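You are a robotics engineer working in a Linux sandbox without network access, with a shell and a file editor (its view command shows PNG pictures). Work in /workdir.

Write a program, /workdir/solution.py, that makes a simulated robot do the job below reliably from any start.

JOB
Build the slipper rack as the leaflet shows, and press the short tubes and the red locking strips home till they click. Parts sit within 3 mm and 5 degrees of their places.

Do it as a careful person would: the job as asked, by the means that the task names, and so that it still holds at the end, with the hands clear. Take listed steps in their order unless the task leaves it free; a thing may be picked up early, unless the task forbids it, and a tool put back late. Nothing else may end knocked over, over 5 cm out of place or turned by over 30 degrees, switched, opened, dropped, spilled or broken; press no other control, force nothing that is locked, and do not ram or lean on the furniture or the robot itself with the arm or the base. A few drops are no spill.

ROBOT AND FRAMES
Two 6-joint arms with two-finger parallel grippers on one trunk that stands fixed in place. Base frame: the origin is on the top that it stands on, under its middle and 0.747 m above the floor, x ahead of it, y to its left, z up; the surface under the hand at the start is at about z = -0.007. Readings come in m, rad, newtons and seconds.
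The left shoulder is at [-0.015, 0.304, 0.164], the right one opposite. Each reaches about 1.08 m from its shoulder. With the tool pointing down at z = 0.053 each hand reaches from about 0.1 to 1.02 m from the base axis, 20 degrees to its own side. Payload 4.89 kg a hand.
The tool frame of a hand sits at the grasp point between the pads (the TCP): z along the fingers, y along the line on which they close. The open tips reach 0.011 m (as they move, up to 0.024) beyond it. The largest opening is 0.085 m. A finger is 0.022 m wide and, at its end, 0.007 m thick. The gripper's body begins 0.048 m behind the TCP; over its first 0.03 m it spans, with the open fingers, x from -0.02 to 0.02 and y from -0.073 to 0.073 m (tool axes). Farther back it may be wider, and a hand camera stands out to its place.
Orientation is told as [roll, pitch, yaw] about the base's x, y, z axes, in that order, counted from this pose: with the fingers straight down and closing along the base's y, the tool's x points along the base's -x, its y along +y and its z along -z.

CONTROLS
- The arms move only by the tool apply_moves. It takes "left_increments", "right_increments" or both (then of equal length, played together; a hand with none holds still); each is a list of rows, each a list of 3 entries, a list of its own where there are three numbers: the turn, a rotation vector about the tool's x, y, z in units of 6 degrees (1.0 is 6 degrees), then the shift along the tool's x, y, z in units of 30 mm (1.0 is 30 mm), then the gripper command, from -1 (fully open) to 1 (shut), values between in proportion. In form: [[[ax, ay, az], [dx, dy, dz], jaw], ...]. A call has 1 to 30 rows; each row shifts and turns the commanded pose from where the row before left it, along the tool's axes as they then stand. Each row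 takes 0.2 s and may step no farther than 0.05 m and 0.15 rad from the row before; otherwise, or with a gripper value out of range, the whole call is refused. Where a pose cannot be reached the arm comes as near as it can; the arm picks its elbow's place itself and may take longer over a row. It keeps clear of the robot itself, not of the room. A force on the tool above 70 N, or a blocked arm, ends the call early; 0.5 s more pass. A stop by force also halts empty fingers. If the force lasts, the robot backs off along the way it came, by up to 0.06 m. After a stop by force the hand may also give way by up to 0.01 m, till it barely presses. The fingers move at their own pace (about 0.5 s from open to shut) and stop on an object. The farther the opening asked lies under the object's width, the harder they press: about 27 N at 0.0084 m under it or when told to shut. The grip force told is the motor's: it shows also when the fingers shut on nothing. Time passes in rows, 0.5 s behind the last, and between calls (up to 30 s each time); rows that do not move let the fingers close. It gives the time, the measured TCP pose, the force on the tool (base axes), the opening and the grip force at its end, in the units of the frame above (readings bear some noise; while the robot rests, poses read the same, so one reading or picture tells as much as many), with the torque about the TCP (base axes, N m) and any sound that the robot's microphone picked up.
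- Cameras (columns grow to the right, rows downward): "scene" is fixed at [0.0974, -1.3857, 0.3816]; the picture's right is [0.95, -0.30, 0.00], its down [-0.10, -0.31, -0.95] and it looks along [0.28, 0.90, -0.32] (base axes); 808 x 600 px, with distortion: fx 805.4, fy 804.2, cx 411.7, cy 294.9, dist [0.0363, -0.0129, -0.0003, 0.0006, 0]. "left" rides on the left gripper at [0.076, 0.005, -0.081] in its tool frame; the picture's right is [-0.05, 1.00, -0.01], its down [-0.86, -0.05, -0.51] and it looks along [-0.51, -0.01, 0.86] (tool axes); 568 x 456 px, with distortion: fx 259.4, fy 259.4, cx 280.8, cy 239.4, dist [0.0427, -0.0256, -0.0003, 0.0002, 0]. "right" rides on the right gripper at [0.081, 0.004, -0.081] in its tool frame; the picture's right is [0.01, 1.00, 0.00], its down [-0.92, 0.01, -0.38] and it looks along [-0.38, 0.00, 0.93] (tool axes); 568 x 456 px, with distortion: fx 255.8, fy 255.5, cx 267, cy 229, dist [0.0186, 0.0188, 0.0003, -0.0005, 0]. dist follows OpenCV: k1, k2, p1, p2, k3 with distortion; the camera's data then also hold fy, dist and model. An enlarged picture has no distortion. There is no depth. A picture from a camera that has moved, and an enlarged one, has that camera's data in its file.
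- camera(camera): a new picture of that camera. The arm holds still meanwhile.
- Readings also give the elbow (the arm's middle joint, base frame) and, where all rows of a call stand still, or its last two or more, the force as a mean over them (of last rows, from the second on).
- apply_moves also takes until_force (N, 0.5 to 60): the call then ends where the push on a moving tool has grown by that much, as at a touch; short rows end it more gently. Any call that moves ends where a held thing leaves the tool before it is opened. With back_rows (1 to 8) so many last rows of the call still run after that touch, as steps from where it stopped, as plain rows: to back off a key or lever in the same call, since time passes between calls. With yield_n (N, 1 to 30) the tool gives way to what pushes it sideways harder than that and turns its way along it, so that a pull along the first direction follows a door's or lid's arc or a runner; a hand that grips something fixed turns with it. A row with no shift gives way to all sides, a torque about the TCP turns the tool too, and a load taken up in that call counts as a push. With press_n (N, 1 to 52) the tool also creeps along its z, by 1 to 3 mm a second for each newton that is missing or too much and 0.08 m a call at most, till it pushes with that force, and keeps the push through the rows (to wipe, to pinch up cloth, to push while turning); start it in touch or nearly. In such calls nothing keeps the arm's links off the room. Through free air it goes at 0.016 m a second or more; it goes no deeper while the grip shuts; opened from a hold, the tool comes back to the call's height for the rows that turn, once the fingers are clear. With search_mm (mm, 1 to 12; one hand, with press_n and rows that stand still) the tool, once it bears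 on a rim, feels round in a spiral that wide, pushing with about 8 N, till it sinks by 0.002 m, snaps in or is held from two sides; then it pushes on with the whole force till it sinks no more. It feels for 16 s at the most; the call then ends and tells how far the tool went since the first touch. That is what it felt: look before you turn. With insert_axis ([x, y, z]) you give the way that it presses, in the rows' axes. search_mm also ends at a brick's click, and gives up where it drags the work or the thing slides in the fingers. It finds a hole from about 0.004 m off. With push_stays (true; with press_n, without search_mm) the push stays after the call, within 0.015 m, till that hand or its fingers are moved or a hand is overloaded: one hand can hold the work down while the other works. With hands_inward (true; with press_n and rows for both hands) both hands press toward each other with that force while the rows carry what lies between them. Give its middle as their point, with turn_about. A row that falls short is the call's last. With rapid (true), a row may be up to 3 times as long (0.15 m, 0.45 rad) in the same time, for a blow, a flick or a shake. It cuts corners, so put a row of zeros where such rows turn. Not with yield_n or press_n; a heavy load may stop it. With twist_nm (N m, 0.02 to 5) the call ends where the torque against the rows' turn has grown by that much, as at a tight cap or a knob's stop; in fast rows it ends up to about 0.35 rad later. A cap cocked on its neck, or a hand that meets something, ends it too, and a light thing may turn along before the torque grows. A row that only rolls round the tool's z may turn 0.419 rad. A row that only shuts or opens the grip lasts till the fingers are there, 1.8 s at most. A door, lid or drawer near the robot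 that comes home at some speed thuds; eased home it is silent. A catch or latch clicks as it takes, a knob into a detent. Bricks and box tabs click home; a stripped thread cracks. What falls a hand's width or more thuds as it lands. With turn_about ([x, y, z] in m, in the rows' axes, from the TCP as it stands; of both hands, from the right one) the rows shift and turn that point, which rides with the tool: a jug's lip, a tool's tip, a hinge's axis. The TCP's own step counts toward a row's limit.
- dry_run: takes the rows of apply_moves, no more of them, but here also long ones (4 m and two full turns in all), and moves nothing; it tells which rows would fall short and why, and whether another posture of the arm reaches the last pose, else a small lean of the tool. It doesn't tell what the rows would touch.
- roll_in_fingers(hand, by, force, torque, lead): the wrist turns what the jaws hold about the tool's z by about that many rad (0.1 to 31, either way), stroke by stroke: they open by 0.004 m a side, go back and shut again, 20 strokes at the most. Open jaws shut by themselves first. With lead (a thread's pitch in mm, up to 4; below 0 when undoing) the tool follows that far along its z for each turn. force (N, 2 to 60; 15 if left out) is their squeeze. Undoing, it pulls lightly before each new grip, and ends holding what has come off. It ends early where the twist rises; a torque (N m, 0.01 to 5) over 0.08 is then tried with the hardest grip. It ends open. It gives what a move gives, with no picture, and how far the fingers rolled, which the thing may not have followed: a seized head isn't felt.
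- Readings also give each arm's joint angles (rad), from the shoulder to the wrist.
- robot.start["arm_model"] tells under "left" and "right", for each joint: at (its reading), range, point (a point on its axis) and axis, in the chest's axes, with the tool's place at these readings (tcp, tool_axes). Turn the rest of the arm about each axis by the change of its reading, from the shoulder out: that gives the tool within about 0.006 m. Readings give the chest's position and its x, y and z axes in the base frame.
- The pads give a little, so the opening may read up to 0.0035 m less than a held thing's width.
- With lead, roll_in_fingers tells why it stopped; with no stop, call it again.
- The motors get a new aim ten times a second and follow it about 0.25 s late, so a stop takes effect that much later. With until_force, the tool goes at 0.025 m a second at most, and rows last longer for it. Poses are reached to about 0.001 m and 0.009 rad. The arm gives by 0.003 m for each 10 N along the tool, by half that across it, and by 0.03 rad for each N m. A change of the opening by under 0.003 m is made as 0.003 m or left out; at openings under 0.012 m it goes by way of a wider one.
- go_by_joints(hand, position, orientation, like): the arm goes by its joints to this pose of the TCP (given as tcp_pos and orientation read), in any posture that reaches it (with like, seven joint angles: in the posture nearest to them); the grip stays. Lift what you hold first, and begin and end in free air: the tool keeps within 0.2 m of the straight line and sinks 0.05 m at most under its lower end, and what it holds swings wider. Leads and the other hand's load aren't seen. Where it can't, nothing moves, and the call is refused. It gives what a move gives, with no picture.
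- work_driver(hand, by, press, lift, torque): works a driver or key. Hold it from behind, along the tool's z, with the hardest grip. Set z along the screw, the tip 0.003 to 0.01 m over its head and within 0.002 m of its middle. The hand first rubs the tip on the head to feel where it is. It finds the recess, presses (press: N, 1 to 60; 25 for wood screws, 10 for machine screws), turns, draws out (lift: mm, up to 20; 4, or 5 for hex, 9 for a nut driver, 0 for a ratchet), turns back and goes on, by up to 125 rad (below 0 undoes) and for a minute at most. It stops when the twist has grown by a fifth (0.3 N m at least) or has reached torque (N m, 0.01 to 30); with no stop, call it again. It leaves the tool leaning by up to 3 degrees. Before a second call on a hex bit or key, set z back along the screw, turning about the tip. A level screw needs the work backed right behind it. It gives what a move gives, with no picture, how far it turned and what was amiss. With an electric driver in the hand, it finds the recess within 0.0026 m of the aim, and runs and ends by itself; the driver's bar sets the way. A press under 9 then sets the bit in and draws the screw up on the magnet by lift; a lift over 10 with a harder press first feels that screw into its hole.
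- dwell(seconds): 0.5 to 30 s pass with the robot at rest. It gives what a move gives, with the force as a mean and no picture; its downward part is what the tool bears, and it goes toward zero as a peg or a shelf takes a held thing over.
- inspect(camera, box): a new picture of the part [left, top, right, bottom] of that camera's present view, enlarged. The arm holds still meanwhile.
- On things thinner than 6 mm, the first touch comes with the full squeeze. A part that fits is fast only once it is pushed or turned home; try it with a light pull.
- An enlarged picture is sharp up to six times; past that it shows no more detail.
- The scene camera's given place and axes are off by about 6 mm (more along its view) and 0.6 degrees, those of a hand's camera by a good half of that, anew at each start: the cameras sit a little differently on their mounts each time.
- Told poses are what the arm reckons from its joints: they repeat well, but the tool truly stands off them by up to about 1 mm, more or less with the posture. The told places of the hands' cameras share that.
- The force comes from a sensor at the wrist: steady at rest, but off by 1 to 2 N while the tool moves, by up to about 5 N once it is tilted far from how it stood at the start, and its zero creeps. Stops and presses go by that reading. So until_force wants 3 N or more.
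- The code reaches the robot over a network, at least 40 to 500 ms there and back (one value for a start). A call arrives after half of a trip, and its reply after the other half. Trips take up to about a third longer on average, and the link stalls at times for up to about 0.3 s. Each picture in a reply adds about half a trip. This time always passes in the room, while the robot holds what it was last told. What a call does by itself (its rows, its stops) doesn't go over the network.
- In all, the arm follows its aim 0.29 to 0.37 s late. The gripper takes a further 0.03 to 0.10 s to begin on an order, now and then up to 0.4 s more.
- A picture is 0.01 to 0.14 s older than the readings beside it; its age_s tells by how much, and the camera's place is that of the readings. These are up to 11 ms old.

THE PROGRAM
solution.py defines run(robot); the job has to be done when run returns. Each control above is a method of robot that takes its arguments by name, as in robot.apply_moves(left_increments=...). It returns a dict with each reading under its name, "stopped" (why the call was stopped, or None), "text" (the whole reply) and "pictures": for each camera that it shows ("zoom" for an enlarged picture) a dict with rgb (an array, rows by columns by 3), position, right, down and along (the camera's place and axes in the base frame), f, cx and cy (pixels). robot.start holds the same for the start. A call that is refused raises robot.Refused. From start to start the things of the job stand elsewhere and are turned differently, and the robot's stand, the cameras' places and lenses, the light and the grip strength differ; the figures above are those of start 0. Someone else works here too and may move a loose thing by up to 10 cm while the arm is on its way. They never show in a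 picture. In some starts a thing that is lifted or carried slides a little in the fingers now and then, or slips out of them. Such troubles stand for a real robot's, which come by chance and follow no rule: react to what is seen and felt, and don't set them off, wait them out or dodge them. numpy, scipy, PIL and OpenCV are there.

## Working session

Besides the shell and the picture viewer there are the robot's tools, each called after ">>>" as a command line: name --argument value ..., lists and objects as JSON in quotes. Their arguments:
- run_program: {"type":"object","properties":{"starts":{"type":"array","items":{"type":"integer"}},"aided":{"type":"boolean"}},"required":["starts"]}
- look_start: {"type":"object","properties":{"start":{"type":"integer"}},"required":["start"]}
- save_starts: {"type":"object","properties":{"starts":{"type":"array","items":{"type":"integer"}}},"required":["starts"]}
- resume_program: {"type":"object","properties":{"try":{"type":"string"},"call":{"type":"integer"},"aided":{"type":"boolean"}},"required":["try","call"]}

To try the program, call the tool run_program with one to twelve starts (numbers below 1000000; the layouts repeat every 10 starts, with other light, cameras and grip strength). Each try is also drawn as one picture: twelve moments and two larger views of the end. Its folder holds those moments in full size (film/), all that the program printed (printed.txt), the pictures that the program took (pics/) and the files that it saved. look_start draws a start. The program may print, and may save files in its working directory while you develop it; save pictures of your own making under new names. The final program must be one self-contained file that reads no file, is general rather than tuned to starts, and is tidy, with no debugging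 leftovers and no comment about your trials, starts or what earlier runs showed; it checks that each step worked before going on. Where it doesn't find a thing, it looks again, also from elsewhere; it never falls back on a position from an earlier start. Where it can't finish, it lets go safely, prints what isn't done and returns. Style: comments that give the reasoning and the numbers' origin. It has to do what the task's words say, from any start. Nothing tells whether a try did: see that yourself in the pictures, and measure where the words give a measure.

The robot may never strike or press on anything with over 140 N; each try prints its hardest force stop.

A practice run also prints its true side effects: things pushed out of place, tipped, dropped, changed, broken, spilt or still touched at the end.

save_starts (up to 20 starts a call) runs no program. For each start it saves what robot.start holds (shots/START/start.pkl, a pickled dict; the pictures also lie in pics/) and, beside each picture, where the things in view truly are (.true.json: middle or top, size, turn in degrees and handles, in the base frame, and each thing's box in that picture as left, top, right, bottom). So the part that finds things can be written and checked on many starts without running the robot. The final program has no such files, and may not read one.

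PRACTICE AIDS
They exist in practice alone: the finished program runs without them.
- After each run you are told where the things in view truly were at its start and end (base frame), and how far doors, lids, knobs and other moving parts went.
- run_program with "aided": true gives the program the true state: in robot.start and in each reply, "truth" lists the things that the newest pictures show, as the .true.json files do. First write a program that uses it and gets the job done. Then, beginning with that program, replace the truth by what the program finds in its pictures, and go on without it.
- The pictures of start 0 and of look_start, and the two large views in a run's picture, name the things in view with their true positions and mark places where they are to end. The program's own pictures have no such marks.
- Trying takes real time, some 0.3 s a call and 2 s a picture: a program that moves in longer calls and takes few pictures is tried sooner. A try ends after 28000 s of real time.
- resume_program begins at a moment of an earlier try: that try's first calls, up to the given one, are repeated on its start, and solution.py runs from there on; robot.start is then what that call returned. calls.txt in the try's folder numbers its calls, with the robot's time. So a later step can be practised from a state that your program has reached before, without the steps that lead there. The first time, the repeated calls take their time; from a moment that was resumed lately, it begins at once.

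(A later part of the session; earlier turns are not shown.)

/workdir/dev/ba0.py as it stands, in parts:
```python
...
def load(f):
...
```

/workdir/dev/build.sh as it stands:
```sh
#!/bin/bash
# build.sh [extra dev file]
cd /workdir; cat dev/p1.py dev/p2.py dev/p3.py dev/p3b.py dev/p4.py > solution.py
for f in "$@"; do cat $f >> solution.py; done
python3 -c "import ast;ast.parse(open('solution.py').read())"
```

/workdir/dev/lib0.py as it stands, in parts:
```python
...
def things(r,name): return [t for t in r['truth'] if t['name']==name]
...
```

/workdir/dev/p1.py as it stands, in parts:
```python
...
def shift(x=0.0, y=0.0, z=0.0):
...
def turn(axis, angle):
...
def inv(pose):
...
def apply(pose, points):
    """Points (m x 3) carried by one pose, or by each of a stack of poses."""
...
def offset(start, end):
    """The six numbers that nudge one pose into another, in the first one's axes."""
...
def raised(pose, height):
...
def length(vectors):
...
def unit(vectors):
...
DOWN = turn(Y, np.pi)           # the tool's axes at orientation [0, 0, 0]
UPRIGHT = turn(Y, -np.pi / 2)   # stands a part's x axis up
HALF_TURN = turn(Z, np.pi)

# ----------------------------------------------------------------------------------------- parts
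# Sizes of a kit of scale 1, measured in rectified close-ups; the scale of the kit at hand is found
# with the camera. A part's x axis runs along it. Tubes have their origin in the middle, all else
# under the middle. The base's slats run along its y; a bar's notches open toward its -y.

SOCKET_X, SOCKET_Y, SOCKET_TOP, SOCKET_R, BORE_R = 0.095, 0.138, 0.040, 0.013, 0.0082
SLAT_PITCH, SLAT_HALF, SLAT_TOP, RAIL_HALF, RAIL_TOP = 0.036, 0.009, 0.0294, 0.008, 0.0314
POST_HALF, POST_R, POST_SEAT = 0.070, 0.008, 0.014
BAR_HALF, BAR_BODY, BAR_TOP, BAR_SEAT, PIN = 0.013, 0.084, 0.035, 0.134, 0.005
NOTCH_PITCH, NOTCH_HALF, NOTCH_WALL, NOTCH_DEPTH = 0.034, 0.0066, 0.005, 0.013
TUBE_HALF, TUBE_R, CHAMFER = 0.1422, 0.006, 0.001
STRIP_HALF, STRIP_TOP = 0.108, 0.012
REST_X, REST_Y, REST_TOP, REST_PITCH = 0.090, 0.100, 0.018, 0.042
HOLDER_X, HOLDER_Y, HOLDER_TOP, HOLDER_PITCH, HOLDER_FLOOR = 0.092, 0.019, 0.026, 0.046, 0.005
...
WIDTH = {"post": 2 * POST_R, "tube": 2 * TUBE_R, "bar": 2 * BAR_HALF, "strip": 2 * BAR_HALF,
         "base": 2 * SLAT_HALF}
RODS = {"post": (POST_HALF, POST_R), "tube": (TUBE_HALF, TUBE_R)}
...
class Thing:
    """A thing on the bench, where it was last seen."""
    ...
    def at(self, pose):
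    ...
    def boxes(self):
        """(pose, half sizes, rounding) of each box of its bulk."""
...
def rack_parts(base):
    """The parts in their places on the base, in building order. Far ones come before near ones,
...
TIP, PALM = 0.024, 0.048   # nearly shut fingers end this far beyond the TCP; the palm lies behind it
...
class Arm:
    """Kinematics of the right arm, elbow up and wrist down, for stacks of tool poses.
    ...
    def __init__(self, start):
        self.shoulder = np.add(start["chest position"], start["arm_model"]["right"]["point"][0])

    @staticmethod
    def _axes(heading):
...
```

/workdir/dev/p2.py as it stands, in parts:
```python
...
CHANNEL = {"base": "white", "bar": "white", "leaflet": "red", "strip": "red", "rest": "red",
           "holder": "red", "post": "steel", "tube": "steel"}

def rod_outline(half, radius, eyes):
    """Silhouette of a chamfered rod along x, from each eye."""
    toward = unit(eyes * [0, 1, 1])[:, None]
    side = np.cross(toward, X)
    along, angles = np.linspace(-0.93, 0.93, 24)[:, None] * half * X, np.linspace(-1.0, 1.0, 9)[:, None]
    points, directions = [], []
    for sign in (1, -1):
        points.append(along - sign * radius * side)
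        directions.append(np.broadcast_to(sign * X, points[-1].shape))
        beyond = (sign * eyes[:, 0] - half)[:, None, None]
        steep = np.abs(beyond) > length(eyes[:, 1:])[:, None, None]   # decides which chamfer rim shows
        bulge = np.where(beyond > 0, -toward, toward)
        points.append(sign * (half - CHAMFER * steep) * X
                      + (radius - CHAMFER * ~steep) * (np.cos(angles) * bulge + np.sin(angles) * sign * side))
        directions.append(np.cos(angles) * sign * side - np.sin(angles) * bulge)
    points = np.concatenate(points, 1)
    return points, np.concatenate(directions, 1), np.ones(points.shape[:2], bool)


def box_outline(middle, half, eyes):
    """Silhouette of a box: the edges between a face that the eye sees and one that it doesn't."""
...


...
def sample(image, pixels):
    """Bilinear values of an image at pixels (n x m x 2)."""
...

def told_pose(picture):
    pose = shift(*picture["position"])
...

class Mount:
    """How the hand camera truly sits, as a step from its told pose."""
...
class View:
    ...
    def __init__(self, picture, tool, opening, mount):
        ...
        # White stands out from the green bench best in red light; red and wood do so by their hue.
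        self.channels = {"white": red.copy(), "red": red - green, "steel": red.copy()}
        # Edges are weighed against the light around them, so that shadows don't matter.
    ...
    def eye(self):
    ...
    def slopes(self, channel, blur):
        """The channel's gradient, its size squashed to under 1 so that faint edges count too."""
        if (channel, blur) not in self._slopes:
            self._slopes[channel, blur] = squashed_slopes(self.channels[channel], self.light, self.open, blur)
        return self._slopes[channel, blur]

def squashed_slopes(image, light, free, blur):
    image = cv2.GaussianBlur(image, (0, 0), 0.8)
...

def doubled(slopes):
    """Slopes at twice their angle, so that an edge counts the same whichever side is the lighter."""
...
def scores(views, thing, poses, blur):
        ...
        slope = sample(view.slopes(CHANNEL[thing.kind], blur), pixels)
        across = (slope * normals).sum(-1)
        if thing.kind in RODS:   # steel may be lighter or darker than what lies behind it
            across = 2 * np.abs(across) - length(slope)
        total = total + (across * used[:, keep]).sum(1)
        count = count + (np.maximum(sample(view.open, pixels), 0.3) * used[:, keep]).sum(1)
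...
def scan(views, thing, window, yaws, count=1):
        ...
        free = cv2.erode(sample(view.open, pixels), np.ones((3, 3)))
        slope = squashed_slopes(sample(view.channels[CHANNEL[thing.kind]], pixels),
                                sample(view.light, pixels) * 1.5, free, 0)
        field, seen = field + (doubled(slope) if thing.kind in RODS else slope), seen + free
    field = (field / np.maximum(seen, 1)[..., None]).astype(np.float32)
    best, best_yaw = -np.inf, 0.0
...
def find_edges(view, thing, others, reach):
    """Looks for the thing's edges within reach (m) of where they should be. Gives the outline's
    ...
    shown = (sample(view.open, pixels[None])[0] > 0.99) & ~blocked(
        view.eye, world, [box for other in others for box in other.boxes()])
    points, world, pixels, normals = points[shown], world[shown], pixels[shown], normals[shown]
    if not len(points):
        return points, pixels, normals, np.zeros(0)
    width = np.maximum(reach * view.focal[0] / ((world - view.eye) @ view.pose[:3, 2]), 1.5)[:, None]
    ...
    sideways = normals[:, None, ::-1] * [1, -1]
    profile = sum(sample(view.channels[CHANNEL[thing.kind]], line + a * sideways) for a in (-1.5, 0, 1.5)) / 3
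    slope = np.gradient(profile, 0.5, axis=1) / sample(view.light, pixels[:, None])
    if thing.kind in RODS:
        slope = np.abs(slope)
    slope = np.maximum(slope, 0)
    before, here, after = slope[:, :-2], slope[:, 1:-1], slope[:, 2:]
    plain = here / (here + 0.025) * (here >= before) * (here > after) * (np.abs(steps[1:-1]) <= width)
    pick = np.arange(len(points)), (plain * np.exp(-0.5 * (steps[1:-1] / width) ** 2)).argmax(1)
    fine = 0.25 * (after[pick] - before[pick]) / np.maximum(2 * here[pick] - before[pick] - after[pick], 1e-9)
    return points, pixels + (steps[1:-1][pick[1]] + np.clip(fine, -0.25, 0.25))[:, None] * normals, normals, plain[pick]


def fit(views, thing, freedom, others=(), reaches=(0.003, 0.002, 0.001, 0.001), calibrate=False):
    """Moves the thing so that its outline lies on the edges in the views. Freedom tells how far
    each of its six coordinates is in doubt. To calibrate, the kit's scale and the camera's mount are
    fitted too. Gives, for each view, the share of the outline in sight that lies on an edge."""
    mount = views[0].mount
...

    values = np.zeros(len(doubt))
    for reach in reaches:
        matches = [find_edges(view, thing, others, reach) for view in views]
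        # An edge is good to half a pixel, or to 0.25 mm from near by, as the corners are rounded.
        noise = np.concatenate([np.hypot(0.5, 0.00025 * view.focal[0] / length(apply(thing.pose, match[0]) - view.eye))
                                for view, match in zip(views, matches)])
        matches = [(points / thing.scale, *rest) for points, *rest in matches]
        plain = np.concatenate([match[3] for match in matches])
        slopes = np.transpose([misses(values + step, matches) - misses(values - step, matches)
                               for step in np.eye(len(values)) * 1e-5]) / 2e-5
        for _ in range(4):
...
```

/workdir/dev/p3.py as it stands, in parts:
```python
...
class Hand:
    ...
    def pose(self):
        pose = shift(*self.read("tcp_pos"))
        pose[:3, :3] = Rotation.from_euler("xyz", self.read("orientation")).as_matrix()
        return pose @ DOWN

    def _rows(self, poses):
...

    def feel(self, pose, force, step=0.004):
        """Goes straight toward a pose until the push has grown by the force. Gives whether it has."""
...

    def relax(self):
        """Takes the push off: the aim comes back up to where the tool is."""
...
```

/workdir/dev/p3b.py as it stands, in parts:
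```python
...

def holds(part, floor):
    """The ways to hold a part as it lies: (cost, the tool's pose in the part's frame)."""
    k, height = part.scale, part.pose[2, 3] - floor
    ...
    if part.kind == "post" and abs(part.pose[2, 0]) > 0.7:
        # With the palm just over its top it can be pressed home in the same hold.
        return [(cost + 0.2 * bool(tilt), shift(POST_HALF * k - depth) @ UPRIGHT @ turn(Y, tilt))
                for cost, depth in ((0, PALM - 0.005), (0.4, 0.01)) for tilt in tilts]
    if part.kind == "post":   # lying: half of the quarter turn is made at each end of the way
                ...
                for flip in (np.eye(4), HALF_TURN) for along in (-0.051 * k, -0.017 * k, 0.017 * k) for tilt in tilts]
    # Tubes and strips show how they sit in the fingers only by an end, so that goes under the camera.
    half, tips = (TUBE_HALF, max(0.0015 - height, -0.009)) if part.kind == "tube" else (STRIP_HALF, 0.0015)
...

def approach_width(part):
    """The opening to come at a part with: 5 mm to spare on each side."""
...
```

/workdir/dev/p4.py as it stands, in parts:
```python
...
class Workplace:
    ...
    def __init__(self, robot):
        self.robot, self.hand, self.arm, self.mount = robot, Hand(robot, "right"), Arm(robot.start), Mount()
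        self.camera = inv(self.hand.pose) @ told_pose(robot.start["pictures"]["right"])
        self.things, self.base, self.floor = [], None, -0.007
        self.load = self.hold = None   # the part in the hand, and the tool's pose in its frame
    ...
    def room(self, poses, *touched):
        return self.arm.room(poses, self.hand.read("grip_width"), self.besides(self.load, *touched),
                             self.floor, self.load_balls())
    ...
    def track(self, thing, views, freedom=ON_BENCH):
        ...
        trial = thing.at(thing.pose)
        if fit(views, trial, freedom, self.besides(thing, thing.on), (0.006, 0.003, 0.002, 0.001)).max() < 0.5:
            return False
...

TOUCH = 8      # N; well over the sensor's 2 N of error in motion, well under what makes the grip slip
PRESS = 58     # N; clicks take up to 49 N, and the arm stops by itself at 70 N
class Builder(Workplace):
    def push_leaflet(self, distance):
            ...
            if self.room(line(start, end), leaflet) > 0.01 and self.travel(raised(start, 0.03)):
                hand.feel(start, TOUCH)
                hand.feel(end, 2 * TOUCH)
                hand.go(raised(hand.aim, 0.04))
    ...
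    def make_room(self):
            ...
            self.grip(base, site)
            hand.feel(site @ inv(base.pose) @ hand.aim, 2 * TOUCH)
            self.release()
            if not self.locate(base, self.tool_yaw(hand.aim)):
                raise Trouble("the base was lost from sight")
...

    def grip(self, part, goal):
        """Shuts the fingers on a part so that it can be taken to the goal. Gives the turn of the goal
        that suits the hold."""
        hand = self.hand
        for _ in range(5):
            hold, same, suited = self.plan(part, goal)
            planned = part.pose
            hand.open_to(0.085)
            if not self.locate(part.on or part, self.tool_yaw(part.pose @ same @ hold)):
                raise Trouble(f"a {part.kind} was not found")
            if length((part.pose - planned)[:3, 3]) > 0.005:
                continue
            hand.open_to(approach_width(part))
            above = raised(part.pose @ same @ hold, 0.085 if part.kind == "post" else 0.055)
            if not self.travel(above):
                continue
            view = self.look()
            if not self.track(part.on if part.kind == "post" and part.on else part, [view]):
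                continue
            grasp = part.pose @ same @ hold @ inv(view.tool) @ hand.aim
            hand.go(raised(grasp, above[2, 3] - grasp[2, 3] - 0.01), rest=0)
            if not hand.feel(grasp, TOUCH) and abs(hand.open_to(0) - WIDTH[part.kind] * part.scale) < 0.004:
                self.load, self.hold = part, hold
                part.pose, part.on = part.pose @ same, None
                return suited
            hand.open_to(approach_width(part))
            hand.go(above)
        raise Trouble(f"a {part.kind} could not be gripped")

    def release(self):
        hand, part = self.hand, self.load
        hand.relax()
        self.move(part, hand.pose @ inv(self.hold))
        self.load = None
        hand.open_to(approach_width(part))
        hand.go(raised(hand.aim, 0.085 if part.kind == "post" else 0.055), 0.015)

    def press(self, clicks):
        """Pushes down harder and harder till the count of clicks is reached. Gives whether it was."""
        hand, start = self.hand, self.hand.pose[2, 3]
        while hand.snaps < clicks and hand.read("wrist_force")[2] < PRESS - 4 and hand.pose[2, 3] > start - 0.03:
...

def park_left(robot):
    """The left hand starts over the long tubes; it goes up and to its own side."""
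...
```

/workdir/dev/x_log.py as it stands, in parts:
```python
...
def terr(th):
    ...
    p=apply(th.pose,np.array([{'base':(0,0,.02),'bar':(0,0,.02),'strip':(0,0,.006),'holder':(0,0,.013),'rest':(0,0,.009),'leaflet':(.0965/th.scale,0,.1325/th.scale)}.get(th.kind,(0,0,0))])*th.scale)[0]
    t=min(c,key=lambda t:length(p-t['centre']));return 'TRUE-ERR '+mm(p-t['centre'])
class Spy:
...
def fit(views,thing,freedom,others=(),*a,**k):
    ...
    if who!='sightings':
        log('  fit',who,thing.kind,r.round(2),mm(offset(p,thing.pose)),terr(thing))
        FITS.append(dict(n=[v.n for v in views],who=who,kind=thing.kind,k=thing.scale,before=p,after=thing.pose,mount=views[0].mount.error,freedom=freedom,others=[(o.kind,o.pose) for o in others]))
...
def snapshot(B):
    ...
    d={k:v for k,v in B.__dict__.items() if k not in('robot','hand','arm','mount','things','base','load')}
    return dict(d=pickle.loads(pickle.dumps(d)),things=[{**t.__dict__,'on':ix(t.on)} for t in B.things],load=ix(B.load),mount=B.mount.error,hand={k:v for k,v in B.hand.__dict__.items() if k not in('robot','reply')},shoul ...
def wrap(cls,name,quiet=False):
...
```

View /workdir/tmp/a.png

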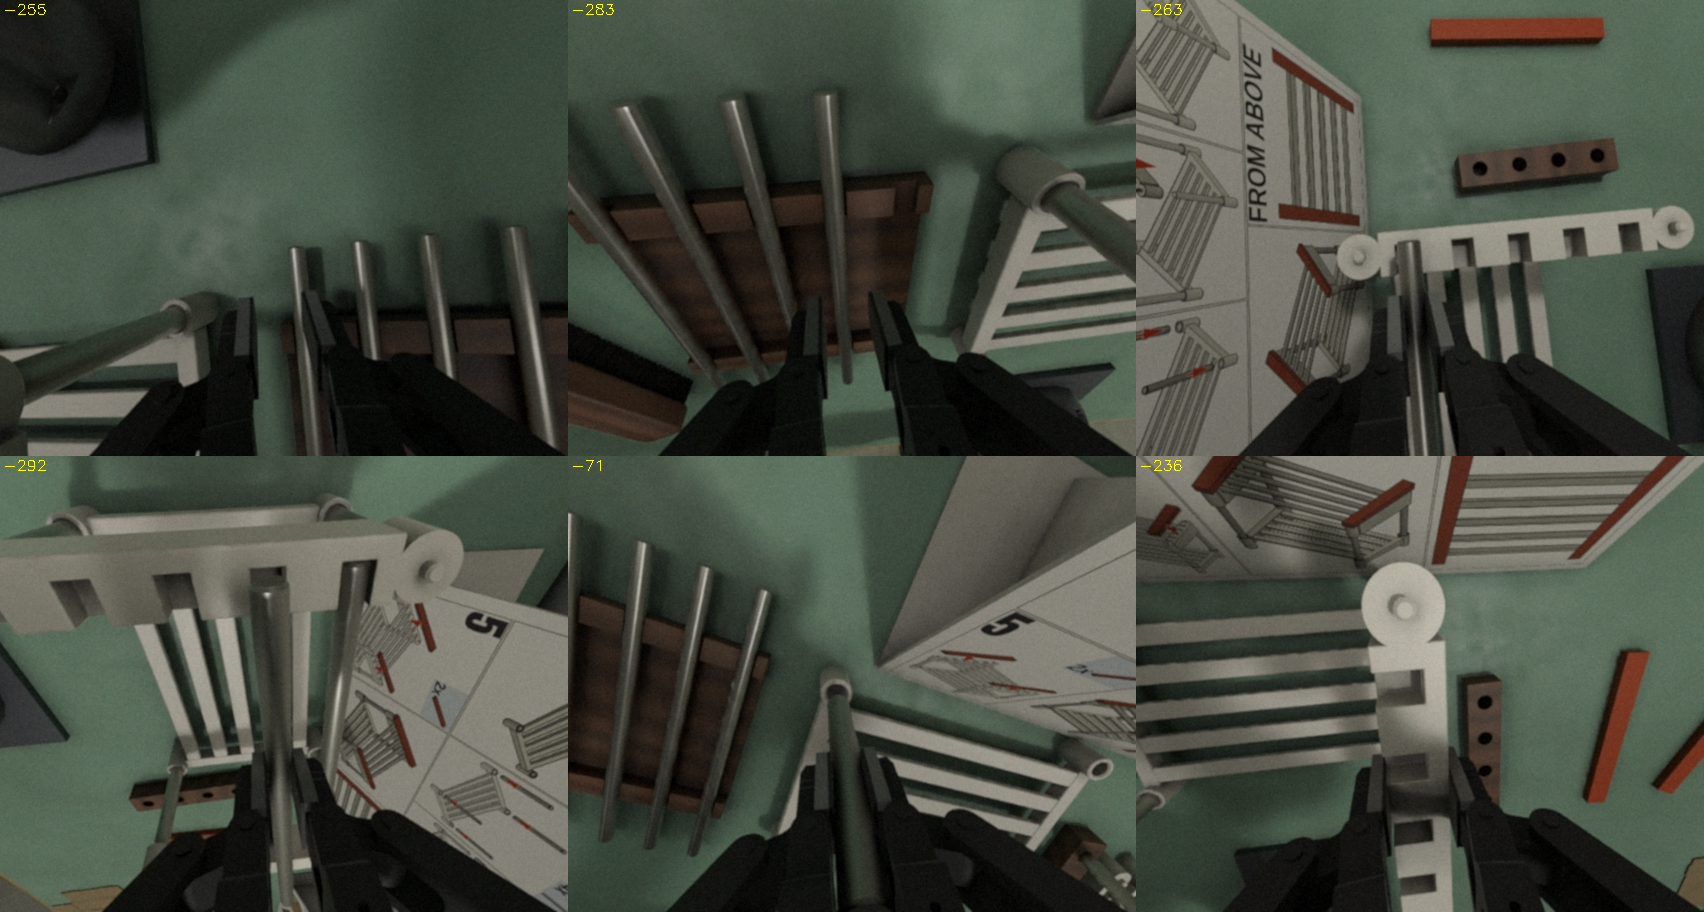

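```bash
cd /workdir && python3 - <<'E'
def sub(s,a,b):
    assert a in s,a
    return s.replace(a,b)
s=open('dev/p2.py').read()
a=s.index('def rod_outline');b=s.index('def box_outline')
s=s[:a]+'''def rod_outline(half, radius, eyes):
    """A rod along x, from each eye: its two flanks and the rims of its ends as far as they show."""
    toward = unit(eyes * [0, 1, 1])[:, None]
    side = np.cross(toward, X)
    along, angles = np.linspace(-0.95, 0.95, 30)[:, None] * half * X, np.linspace(-0.9, 0.9, 7)[:, None]
    pieces = []
    for sign in (1, -1):
        pieces.append((along - sign * radius * side, sign * X, True))
        for bulge, shows in ((toward, True), (-toward, sign * eyes[:, :1] > half + 0.02)):
            pieces.append((sign * (half - ROUNDING) * X
                           + (radius - ROUNDING) * (np.cos(angles) * bulge + np.sin(angles) * side),
                           np.cos(angles) * side - np.sin(angles) * bulge, shows))
    pieces = [(points, run + 0 * points, np.broadcast_to(shows, points.shape[:2])) for points, run, shows in pieces]
    return [np.concatenate(column, 1) for column in zip(*pieces)]


'''+s[b:]
s=sub(s,'''        self.channels = {"white": red.copy(), "red": red - green, "steel": red.copy()}''',
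'''        # Steel mirrors its surroundings, and may differ from them either way in either.
        self.channels = {"white": [red.copy()], "red": [red - green], "steel": [red.copy(), red - green]}''')
s=sub(s,'''self._slopes[channel, blur] = squashed_slopes(self.channels[channel], self.light, self.open, blur)''',
'''slope = squashed_slopes(self.channels[channel], self.light, self.open)
            self._slopes[channel, blur] = cv2.GaussianBlur(slope, (0, 0), blur) * np.hypot(1, blur / 1.6) if blur else slope''')
s=sub(s,'''        """The channel's gradient, its size squashed to under 1 so that faint edges count too."""\n''','')
a=s.index('def squashed_slopes');b=s.index('def doubled')
s=s[:a]+'''def squashed_slopes(images, light, free):
    """A channel's gradient, its size squashed to under 1 so that faint edges count too."""
    images = [cv2.GaussianBlur(image, (0, 0), 0.8) for image in images]
    slopes = [np.dstack([cv2.Sobel(image, -1, 1, 0), cv2.Sobel(image, -1, 0, 1)]) / 8 for image in images]
    slope = slopes[0] if len(slopes) == 1 else sum(map(doubled, slopes))
    return slope * (free / (length(slope) + 0.04 * light + 1e-6))[..., None]   # half way at 4 % a pixel


'''+s[b:]
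s=sub(s,'''        across = (slope * normals).sum(-1)
        if thing.kind in RODS:   # steel may be lighter or darker than what lies behind it
            across = 2 * np.abs(across) - length(slope)
''','''        across = (slope * (doubled(normals) if thing.kind in RODS else normals)).sum(-1)
''')
s=sub(s,'''        slope = squashed_slopes(sample(view.channels[CHANNEL[thing.kind]], pixels),
                                sample(view.light, pixels) * 1.5, free, 0)
        field, seen = field + (doubled(slope) if thing.kind in RODS else slope), seen + free
''','''        field = field + squashed_slopes([sample(image, pixels) for image in view.channels[CHANNEL[thing.kind]]],
                                        sample(view.light, pixels) * 1.5, free)
        seen = seen + free
''')
s=sub(s,'''    profile = sum(sample(view.channels[CHANNEL[thing.kind]], line + a * sideways) for a in (-1.5, 0, 1.5)) / 3
    slope = np.gradient(profile, 0.5, axis=1) / sample(view.light, pixels[:, None])
    if thing.kind in RODS:
        slope = np.abs(slope)
    slope = np.maximum(slope, 0)
''','''    profile = np.dstack([sum(sample(image, line + a * sideways) for a in (-1.5, 0, 1.5)) / 3
                         for image in view.channels[CHANNEL[thing.kind]]])
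    slope = np.gradient(profile, 0.5, axis=1)
    slope = (length(slope) if thing.kind in RODS else np.maximum(slope[..., 0], 0)) / sample(view.light, pixels[:, None])
''')
s=sub(s,'''    points, world, pixels, normals = points[shown], world[shown], pixels[shown], normals[shown]
    if not len(points):
        return points, pixels''','''    world, pixels, normals = world[shown], pixels[shown], normals[shown]
    if not len(world):
        return world, pixels''')
s=sub(s,"pick = np.arange(len(points)),","pick = np.arange(len(world)),")
s=sub(s,"    return points, pixels + (steps","    return world, pixels + (steps")
s=sub(s,"[box for other in others for box in other.boxes()]","[box for other in others if other is not thing for box in other.boxes()]")
s=sub(s,"reaches=(0.003, 0.002, 0.001, 0.001), calibrate=False):","reaches=(0.003, 0.002, 0.001, 0.001), riders=(), calibrate=False):")
s=sub(s,'''each of its six coordinates is in doubt. To calibrate, the kit's scale and the camera's mount are
    fitted too. Gives''','''each of its six coordinates is in doubt. Riders are things fixed to it, whose edges count as its
    own. To calibrate, the kit's scale and the camera's mount are fitted too.
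    Gives''')
a=s.index('    values = np.zeros(len(doubt))');b=s.index('        plain = np.concatenate')
s=s[:a]+'''    values = np.zeros(len(doubt))
    for reach in reaches:
        whole = [thing] + [rider.at(thing.pose @ inv(pose) @ rider.pose) for rider in riders]
        matches = [[np.concatenate(column) for column in
                    zip(*[find_edges(view, piece, whole[1:] + list(others), reach) for piece in whole])] for view in views]
        # An edge is good to half a pixel, or to 0.25 mm from near by, as the corners are rounded.
        noise = np.concatenate([np.hypot(0.5, 0.00025 * view.focal[0] / length(match[0] - view.eye))
                                for view, match in zip(views, matches)])
        matches = [(apply(inv(thing.pose), points) / thing.scale, *rest) for points, *rest in matches]
'''+s[b:]
open('dev/p2.py','w').write(s)

s=open('dev/p1.py').read()
s=sub(s,"TUBE_HALF, TUBE_R, CHAMFER = 0.1422, 0.006, 0.001","TUBE_HALF, TUBE_R, ROUNDING = 0.1422, 0.006, 0.0003")
open('dev/p1.py','w').write(s)

s=open('dev/p3b.py').read()
a=s.index('    # Tubes and strips show how');b=s.index('def approach_width')
s=s[:a]+'''    if part.kind == "tube":   # beside a rail of the rest
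        half, tips, places = TUBE_HALF, max(0.0015 - height, -0.008), ((0, 0.016 - (REST_X - 0.02) * k),
                                                                      (0.25, -0.017 - REST_X * k))
    else:
        half, tips, places = STRIP_HALF, 0.0015, ((0, 0.078 - STRIP_HALF * k), (0.4, 0.04 - STRIP_HALF * k))
    ways = [(cost, over(along, tips, tilt)) for tilt in tilts for cost, along in places]
    # Tubes and strips show how they sit in the fingers only by an end, so that has to be in view.
    ends = [(inv(hold @ camera) @ shift(-half * k, 0, 0.01))[:3, 3] for _, hold in ways]
    return [way for way, end in zip(ways, ends) if -end[1] / end[2] < 0.77]


'''+s[b:]
s=sub(s,"def holds(part, floor):","def holds(part, floor, camera):")
s=sub(s,"holds(part, floor):\n        load","holds(part, floor, arm.camera):\n        load")
s=sub(s,'''        # With the palm just over its top it can be pressed home in the same hold.
''','''        # Both ends stay in the camera's view. In an upright hold it can be pressed home at once.
''')
s=sub(s,"((0, PALM - 0.005), (0.4, 0.01))","((0, 0.026), (0.4, 0.005))")
open('dev/p3b.py','w').write(s)

s=open('dev/p1.py').read()
s=sub(s,'''["point"][0])
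''','''["point"][0])
        self.camera = inv(tool_pose(start, "right")) @ camera_pose(start["pictures"]["right"])
''')
s=sub(s,'''HALF_TURN = turn(Z, np.pi)
''','''HALF_TURN = turn(Z, np.pi)


def tool_pose(reply, side):
    pose = shift(*reply[f"{side}_tcp_pos"])
    pose[:3, :3] = Rotation.from_euler("xyz", reply[f"{side}_orientation"]).as_matrix()
    return pose @ DOWN


def camera_pose(picture):
    pose = shift(*picture["position"])
    pose[:3, :3] = Rotation.from_matrix(np.transpose([picture[axis] for axis in ("right", "down", "along")])).as_matrix()
    return pose

''')
open('dev/p1.py','w').write(s)
s=open('dev/p2.py').read()
a=s.index('def told_pose');b=s.index('class Mount');s=(s[:a]+s[b:]).replace('told_pose','camera_pose');open('dev/p2.py','w').write(s)
s=open('dev/p3.py').read()
s=sub(s,'''        pose = shift(*self.read("tcp_pos"))
        pose[:3, :3] = Rotation.from_euler("xyz", self.read("orientation")).as_matrix()
        return pose @ DOWN
''','''        return tool_pose(self.reply, self.side)
''');open('dev/p3.py','w').write(s)

s=open('dev/p4.py').read()
s=sub(s,'''        self.camera = inv(self.hand.pose) @ told_pose(robot.start["pictures"]["right"])\n''','')
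s=s.replace('self.camera','self.arm.camera').replace('told_pose','camera_pose')
s=sub(s,'''        if fit(views, trial, freedom, self.besides(thing, thing.on), (0.006, 0.003, 0.002, 0.001)).max() < 0.5:''',
'''        bars = [bar for bar in self.every("bar") if bar.on is thing]
        if fit(views, trial, freedom, self.besides(thing, thing.on, *bars), (0.006, 0.003, 0.002, 0.001), bars).max() < 0.5:''')
a=s.index('    def grip(self');b=s.index('def park_left')
s=s[:a]+'''    def grip(self, part, goal):
        """Shuts the fingers on a part so that it can be taken to the goal. Gives the turn of the goal
        that suits the hold."""
        hand = self.hand
        for _ in range(5):
            hold, same, suited = self.plan(part, goal)
            hand.opening = approach_width(part)
            above = raised(part.pose @ same @ hold, CLEAR)
            # Steel shows faint edges, so a tube is placed by the stand that it is in.
            if self.travel(above) and self.track(part.on or part, [view := self.look()]):
                grasp = part.pose @ same @ hold @ inv(view.tool) @ hand.aim
                if (not hand.feel([raised(grasp, CLEAR - 0.008), grasp], TOUCH)
                        and abs(hand.open_to(0) - WIDTH[part.kind] * part.scale) < 0.004):
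                    self.load, self.hold = part, hold
                    part.pose, part.on = part.pose @ same, None
                    return suited
                hand.open_to(approach_width(part))
                hand.go(above)
            hand.opening = 0.085
            if not self.locate(part.on or part, self.tool_yaw(hand.aim)):
                raise Trouble(f"a {part.kind} was not found")
        raise Trouble(f"a {part.kind} could not be gripped")

    def release(self):
        hand, part = self.hand, self.load
        self.move(part, hand.pose @ inv(self.hold))
        self.load = None
        hand.open_to(approach_width(part))
        hand.go(raised(hand.aim, CLEAR), 0.02)

    def press(self, clicks):
        """Pushes down harder and harder till the count of clicks is reached. Gives whether it was."""
        hand, start = self.hand, self.hand.pose[2, 3]
        while hand.snaps < clicks and hand.read("wrist_force")[2] < PRESS - 4 and hand.pose[2, 3] > start - 0.05:
            # The arm gives by 3 mm for 10 N.
            hand.feel([raised(hand.aim, -0.0045)], max(PRESS - hand.read("wrist_force")[2], 4), 0.0016)
        hand.relax()
        return hand.snaps >= clicks

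    def gauge(self, view):
        """Measures how the part sits in the fingers."""
        part = self.load
        share = fit([view], part, IN_HAND if part.kind != "tube" else (0.004, 0.0005, 0.0003, 0, 0.002, 0.003))[0]
        self.hold = inv(part.pose) @ view.tool
        return share > 0.4

    def height_over(self, goal):
        """How far the hand is above where it would be with its load at the goal."""
        return (self.hand.pose - goal @ self.hold)[2, 3]

    def lower_tube(self, goal, grip):
        """A long tube has under 1 mm of play at each end. So its far end goes in first, a little short
        of the notch's wall; then it is drawn toward that wall till the near end drops in too."""
        hand, k = self.hand, self.load.scale
        goal = goal @ (roll := turn(X, -np.arctan2(goal[2, 1], goal[2, 2])))
        grip, lift = inv(roll) @ grip, NOTCH_DEPTH * k + 0.002
        slanted = shift(z=lift / 2) @ turn(Y, lift / (2 * TUBE_HALF * k))
        path = [goal @ shift(-0.003, 0, lift) @ slanted @ grip, goal @ shift(-0.003) @ slanted @ grip]
        for inward in np.arange(0, 0.005, 0.001):
            hand.feel(path + [goal @ shift(inward) @ slanted @ grip, goal @ shift(inward, 0, -0.005) @ grip], TOUCH, 0.003)
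            if self.height_over(goal @ inv(roll)) < 0.004:
                return
            hand.go(raised(hand.aim, 0.004), rest=0)
            path = []

    def set_in(self, slot):
        """Lowers the load into its place, told in the base's frame. Gives whether it went in."""
        part, hand, base = self.load, self.hand, self.base
        engagement = ENGAGEMENT[part.kind] * part.scale
        for _ in range(6):
            if not self.travel(raised(base.pose @ slot @ self.hold, engagement + 0.018)):
                raise Trouble(f"there is no way to the place of a {part.kind}")
            view = self.look()
            self.gauge(view)
            self.track(base, [view])
            goal, grip = base.pose @ slot, inv(part.pose) @ hand.aim
            error = offset(part.pose, raised(goal, engagement + 0.018))
            if length(error[:3]) + 0.1 * length(error[3:]) > 0.005:
                continue
            if part.kind == "tube":
                self.lower_tube(goal, grip)
            else:
                hand.feel([raised(goal, height) @ grip for height in (engagement + 0.01, -0.006)], TOUCH, 0.003)
            if self.height_over(goal) < (0.007 if part.kind == "strip" else 0.004):
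                return True
            hand.go(raised(goal, engagement + 0.01) @ grip, 0.01, 0)
        return False

    def build_in(self, kind, slot):
        hand, base = self.hand, self.base
        part = [thing for thing in self.every(kind) if thing.on is not base][0]
        slot = slot @ self.grip(part, base.pose @ slot)
        hand.go(raised(hand.aim, 0.045), 0.015, rest=0)
        clicks = hand.snaps
        if not self.set_in(slot):
            raise Trouble(f"a {kind} didn't go in")
        if kind == "post" and not self.press(clicks + 1):
            raise Trouble("a post didn't click")
        self.release()
        view = self.look()
        self.track(base, [view])
        self.track(part, [view], IN_RACK)
        part.pose, part.on = base.pose @ slot, base
        if kind == "strip":
            hand.open_to(0)
            for along in (0, SOCKET_X, -SOCKET_X):
                touch = base.pose @ slot @ shift(along * part.scale, 0, STRIP_TOP * part.scale + TIP) @ DOWN
                if self.travel(raised(touch, 0.015)):
                    hand.feel([raised(touch, -0.005)], TOUCH, 0.002)
                    self.press(hand.snaps + 1)
                    hand.go(raised(touch, 0.04))
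                    self.track(part.at(part.pose), [self.look()], IN_RACK)

    def open_places(self):
        """The places that no part is built into yet, in building order."""
        built = [(inv(self.base.pose) @ thing.pose)[:3, 3] for thing in self.things if thing.on is self.base]
        return [place for place in rack_parts(self.base.at(np.eye(4)))
                if all(length(place.pose[:3, 3] - spot) > 0.005 for spot in built)]

    def build(self):
        self.survey()
        self.make_room()
        for place in self.open_places():
            self.build_in(place.kind, place.pose)
        self.look_at(self.base.pose[:2, 3], 0.46)


'''+s[b:]
s=sub(s,"hand.feel(start, TOUCH)","hand.feel([start], TOUCH)");s=sub(s,"hand.feel(end, 2 * TOUCH)","hand.feel([end], 2 * TOUCH)")
s=sub(s,"hand.feel(site @ inv(base.pose) @ hand.aim, 2 * TOUCH)","hand.feel([site @ inv(base.pose) @ hand.aim], 2 * TOUCH)")
s=sub(s,"if not self.locate(base, self.tool_yaw(hand.aim)):","if not self.track(base, [self.look()]) and not self.locate(base, self.tool_yaw(hand.aim)):")
s=sub(s,"TOUCH = 8 ","CLEAR = 0.07   # this far over a grasp, the fingers are clear of the part and the camera sees it\nTOUCH = 8 ")
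s=sub(s,'''self.arm.room(poses, self.hand.read("grip_width"),''','''self.arm.room(poses, self.hand.opening or self.hand.read("grip_width"),''')
open('dev/p4.py','w').write(s)
s=open('dev/p3.py').read()
a=s.index('    def feel');b=s.index('    def relax')
s=s[:a]+'''    def feel(self, poses, force, step=0.005):
        """Goes straight from pose to pose until the push has grown by the force. Gives whether it has."""
        path = [pose for a, b in zip([self.aim] + poses, poses) for pose in line(a, b, step)[1:]]
        return not self.send(path, until_force=float(force))

'''+s[b:]
open('dev/p3.py','w').write(s)
s=open('dev/x_log.py').read()
s=sub(s,"mm(offset(p,thing.pose)),terr(thing))","mm(offset(p,thing.pose)),terr(thing),'prior '+terr(thing.at(p))[9:] if who=='gauge' else '')")
s=sub(s,"return 'TRUE-ERR '+mm(p-t['centre'])","return 'TRUE-ERR '+mm(p-t['centre'])+(' tilt %s'%t['tilt'] if t.get('tilt') and th.kind!='tube' else ' dz %.0f'%(1000*np.diff(t['foot_top_z'])[0]) if th.kind=='tube' else '')")
open('dev/x_log.py','w').write(s)
E
cat > dev/resume.py <<'E'
# resume.py run call  -> builds solution.py that goes on from the saved state
import pickle,sys,os,base64
L=pickle.load(open(f'/workdir/runs/{sys.argv[1]}/log.pkl','rb'))
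if len(sys.argv)<3: print(list(L['state']));sys.exit()
n=int(sys.argv[2])
open('/workdir/tmp/x_res.py','w').write(f'''
import base64
_S=pickle.loads(base64.b64decode({base64.b64encode(pickle.dumps(L['state'][n]))!r}));CUR['n']={n}
def _init(self,robot):
    self.__dict__.update(_S['d']);self.robot=robot;self.hand=Hand.__new__(Hand);self.hand.__dict__.update(_S['hand']);self.hand.robot=robot
    self.hand.reply=_S.get('reply') or robot.start
    self.arm=Arm.__new__(Arm);self.arm.shoulder=_S['shoulder'];self.arm.camera=_S['d']['camera'] if 'camera' in _S['d'] else _S['camera']
    self.mount=Mount();self.mount.error=_S['mount'];self.things=[Thing(t['kind'],t['pose'],t['scale']) for t in _S['things']]
    for t,d in zip(self.things,_S['things']): t.on=None if d['on'] is None else self.things[d['on']]
    self.base=self.things[0];self.load=None
    if 'right_tcp_pos' not in self.hand.reply: self.hand.send([self.hand.aim])
_init0=Builder.__init__
Builder.__init__=_init;Builder.survey=Builder.make_room=lambda self:None
def park_left(robot): pass
''')
os.system('/workdir/dev/build.sh dev/x_log.py tmp/x_res.py '+' '.join(sys.argv[3:]))
E
sed -i "s/shoulder=B.arm.shoulder)/shoulder=B.arm.shoulder,camera=B.arm.camera,reply={k:v for k,v in B.hand.reply.items() if k not in('pictures','truth')})/" dev/x_log.py
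dev/build.sh dev/x_log.py; python3 dev/t4.py | cut -d'|' -f2
```

```text
 p0.4 p0.0 p0.0 p0.0 b0.3 b0.1 t0.3 t0.0 t0.0 t0.0 t0.0 s0.2 s0.2 14s
 p0.0 p0.0 p0.0 p0.0 b0.1 b1.0 t0.2 t0.0 t0.0 t0.0 t0.0 s2.1 s1.6 14s
 p0.0 p0.0 p0.0 p0.0 b0.1 b0.1 t0.2 t0.0 t0.0 t0.0 t0.0 s0.3 s0.3 14s
 p0.0 p0.0 p0.0 p0.0 b0.1 b0.1 t0.6 t0.0 t0.0 t0.0 t0.0 s0.3 s0.3 14s
 p0.0 p0.0 p0.0 p0.0 b0.1 b0.1 t0.3 t0.0 t0.0 t0.0 t0.0 s0.2 s0.3 14s
 p0.0 p0.0 p0.0 p0.0 b0.1 b0.1 t0.0 t0.0 t0.0 t0.0 t0.0 s0.3 s0.3 15s
 p0.0 p0.0 p0.0 p0.0 b0.1 b0.1 t0.0 t0.0 t0.0 t0.0 t0.0 s0.2 s0.2 14s
 p0.2 p0.0 p0.0 p0.0 b0.1 b0.1 t0.0 t0.0 t0.0 t0.0 t0.0 s0.0 s0.0 14s
 p0.0 p0.0 p0.0 p0.0 b0.1 b0.1 t0.0 t0.0 t0.0 t0.0 t0.0 s0.2 s0.2 14s
 p0.0 p0.0 p0.0 p0.0 b0.1 b0.1 t0.6 t0.0 t0.0 t0.0 t0.0 s0.1 s0.1 14s
```

>>> run_program --starts '[1,2]' --aided true

```text
start 1: the program ran to its end; ended at 134 s after 75 calls; force stops 0; side effects: rack base was dropped, not set down; picture: runs/011_start1/film.png
truly, at the start (base frame, m): slipper rack base middle [0.367, -0.314, 0.012], turned -96.0 degrees; side bar middle [0.242, -0.589, 0.012], turned -89.0 degrees; side bar middle [0.356, -0.631, 0.012], turned -74.0 degrees; long tube middle [0.323, 0.059, 0.01], turned -168.0 degrees; long tube middle [0.331, 0.018, 0.01], turned -168.0 degrees; long tube middle [0.34, -0.023, 0.01], turned -168.0 degrees; long tube middle [0.349, -0.064, 0.01], turned -168.0 degrees; long tube middle [0.358, -0.105, 0.01], turned -168.0 degrees; short tube middle [0.306, -0.511, 0.067], turned 148.0 degrees; short tube middle [0.352, -0.509, 0.067], turned 58.0 degrees; locking strip middle [0.38, -0.689, -0.002], turned -83.0 degrees; locking strip middle [0.316, -0.784, -0.002], turned -69.0 degrees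; brown mailer left wall top middle [0.217, -0.926, -0.007], turned to 0.0 degrees (shut 90.0, open 0.0); brown mailer left inner wall middle [0.224, -0.892, -0.007], turned to 0.0 degrees (shut 90.0, open 0.0); brown mailer left outer wall middle [0.21, -0.96, -0.007], turned to 0.0 degrees (shut 90.0, open 0.0); brown mailer left front ear middle [0.114, -0.946, -0.007], turned to -0.0 degrees (shut 90.0, open 0.0)
truly, at the end (base frame, m): slipper rack base middle [0.418, -0.288, 0.012], turned -87.0 degrees; side bar middle [0.242, -0.589, 0.012], turned -89.0 degrees; side bar middle [0.356, -0.631, 0.012], turned -74.0 degrees; long tube middle [0.323, 0.06, 0.01], turned -168.0 degrees; long tube middle [0.331, 0.019, 0.01], turned -168.0 degrees; long tube middle [0.34, -0.023, 0.01], turned -168.0 degrees; long tube middle [0.349, -0.064, 0.01], turned -168.0 degrees; long tube middle [0.357, -0.105, 0.01], turned -168.0 degrees; short tube middle [0.214, -0.515, 0.067], turned -25.0 degrees; short tube middle [0.26, -0.513, 0.067], turned -106.0 degrees; short tube middle [0.306, -0.511, 0.067], turned 148.0 degrees; short tube middle [0.352, -0.509, 0.067], turned 58.0 degrees; locking strip middle [0.38, -0.689, -0.002], turned -83.0 degrees; locking strip middle [0.316, -0.784, -0.002], turned -69.0 degrees; leaflet middle [0.631, -0.293, 0.125], turned -90.0 degrees; tube rest middle [0.34, -0.023, 0.001], turned -78.0 degrees
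truly, parts that move: brown mailer left wall top turns from 90 (shut) to 0 (open) degrees: 0 at the start, 0 to 0 on the way, 0 at the end; brown mailer left inner wall turns from 90 (shut) to 0 (open) degrees: 0 at the start, 0 to 0 on the way, 0 at the end; brown mailer left outer wall turns from 90 (shut) to 0 (open) degrees: 0 at the start, 0 to 0 on the way, 0 at the end; brown mailer left front ear turns from 90 (shut) to 0 (open) degrees: -0 at the start, -0 to -0 on the way, -0 at the end; brown mailer left back ear turns from 90 (shut) to 0 (open) degrees: 0 at the start, 0 to 0 on the way, 0 at the end
Not done: the base didn't slide
calls 75 real 124s

start 2: the program ran to its end; ended at 164 s after 81 calls; force stops 0; side effects: rack post is still touched; picture: runs/011_start2/film.png
truly, at the start (base frame, m): slipper rack base middle [0.267, -0.418, 0.013], turned -91.0 degrees; side bar middle [0.163, -0.712, 0.013], turned -88.0 degrees; side bar middle [0.208, -0.758, 0.013], turned -88.0 degrees; long tube middle [0.449, -0.08, 0.011], turned 158.0 degrees; long tube middle [0.433, -0.119, 0.011], turned 158.0 degrees; long tube middle [0.417, -0.158, 0.011], turned 158.0 degrees; long tube middle [0.401, -0.197, 0.011], turned 158.0 degrees; long tube middle [0.385, -0.235, 0.011], turned 158.0 degrees; short tube middle [0.179, -0.633, 0.068], turned -136.0 degrees; short tube middle [0.225, -0.634, 0.068], turned 174.0 degrees; short tube middle [0.271, -0.636, 0.068], turned -141.0 degrees; short tube middle [0.317, -0.637, 0.068], turned 144.0 degrees; locking strip middle [0.13, -0.831, -0.001], turned -112.0 degrees; locking strip middle [0.226, -0.921, -0.001], turned -112.0 degrees; washing-up liquid middle [0.394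, -0.872, 0.106], turned -123.0 degrees; kitchen roll middle [0.573, -0.957, 0.108], turned -170.0 degrees
truly, at the end (base frame, m): slipper rack base middle [0.352, -0.448, 0.013], turned -96.0 degrees; side bar middle [0.163, -0.712, 0.013], turned -88.0 degrees; side bar middle [0.208, -0.758, 0.013], turned -88.0 degrees; long tube middle [0.449, -0.08, 0.011], turned 158.0 degrees; long tube middle [0.433, -0.119, 0.011], turned 158.0 degrees; long tube middle [0.417, -0.158, 0.011], turned 158.0 degrees; long tube middle [0.401, -0.197, 0.011], turned 158.0 degrees; long tube middle [0.385, -0.235, 0.011], turned 158.0 degrees; short tube middle [0.459, -0.324, 0.113], turned 62.0 degrees; short tube middle [0.225, -0.634, 0.068], turned 174.0 degrees; short tube middle [0.271, -0.636, 0.068], turned -141.0 degrees; short tube middle [0.317, -0.637, 0.068], turned 144.0 degrees; locking strip middle [0.13, -0.831, -0.001], turned -112.0 degrees; locking strip middle [0.226, -0.921, -0.001], turned -112.0 degrees; tube rest middle [0.417, -0.158, 0.002], turned -112.0 degrees; leaflet middle [0.55, -0.552, 0.126], turned -93.0 degrees
Not done: a post didn't go in
calls 81 real 151s
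```

```bash
cd /workdir; ls runs | tail -2
```

```text
011_start1
011_start2
```

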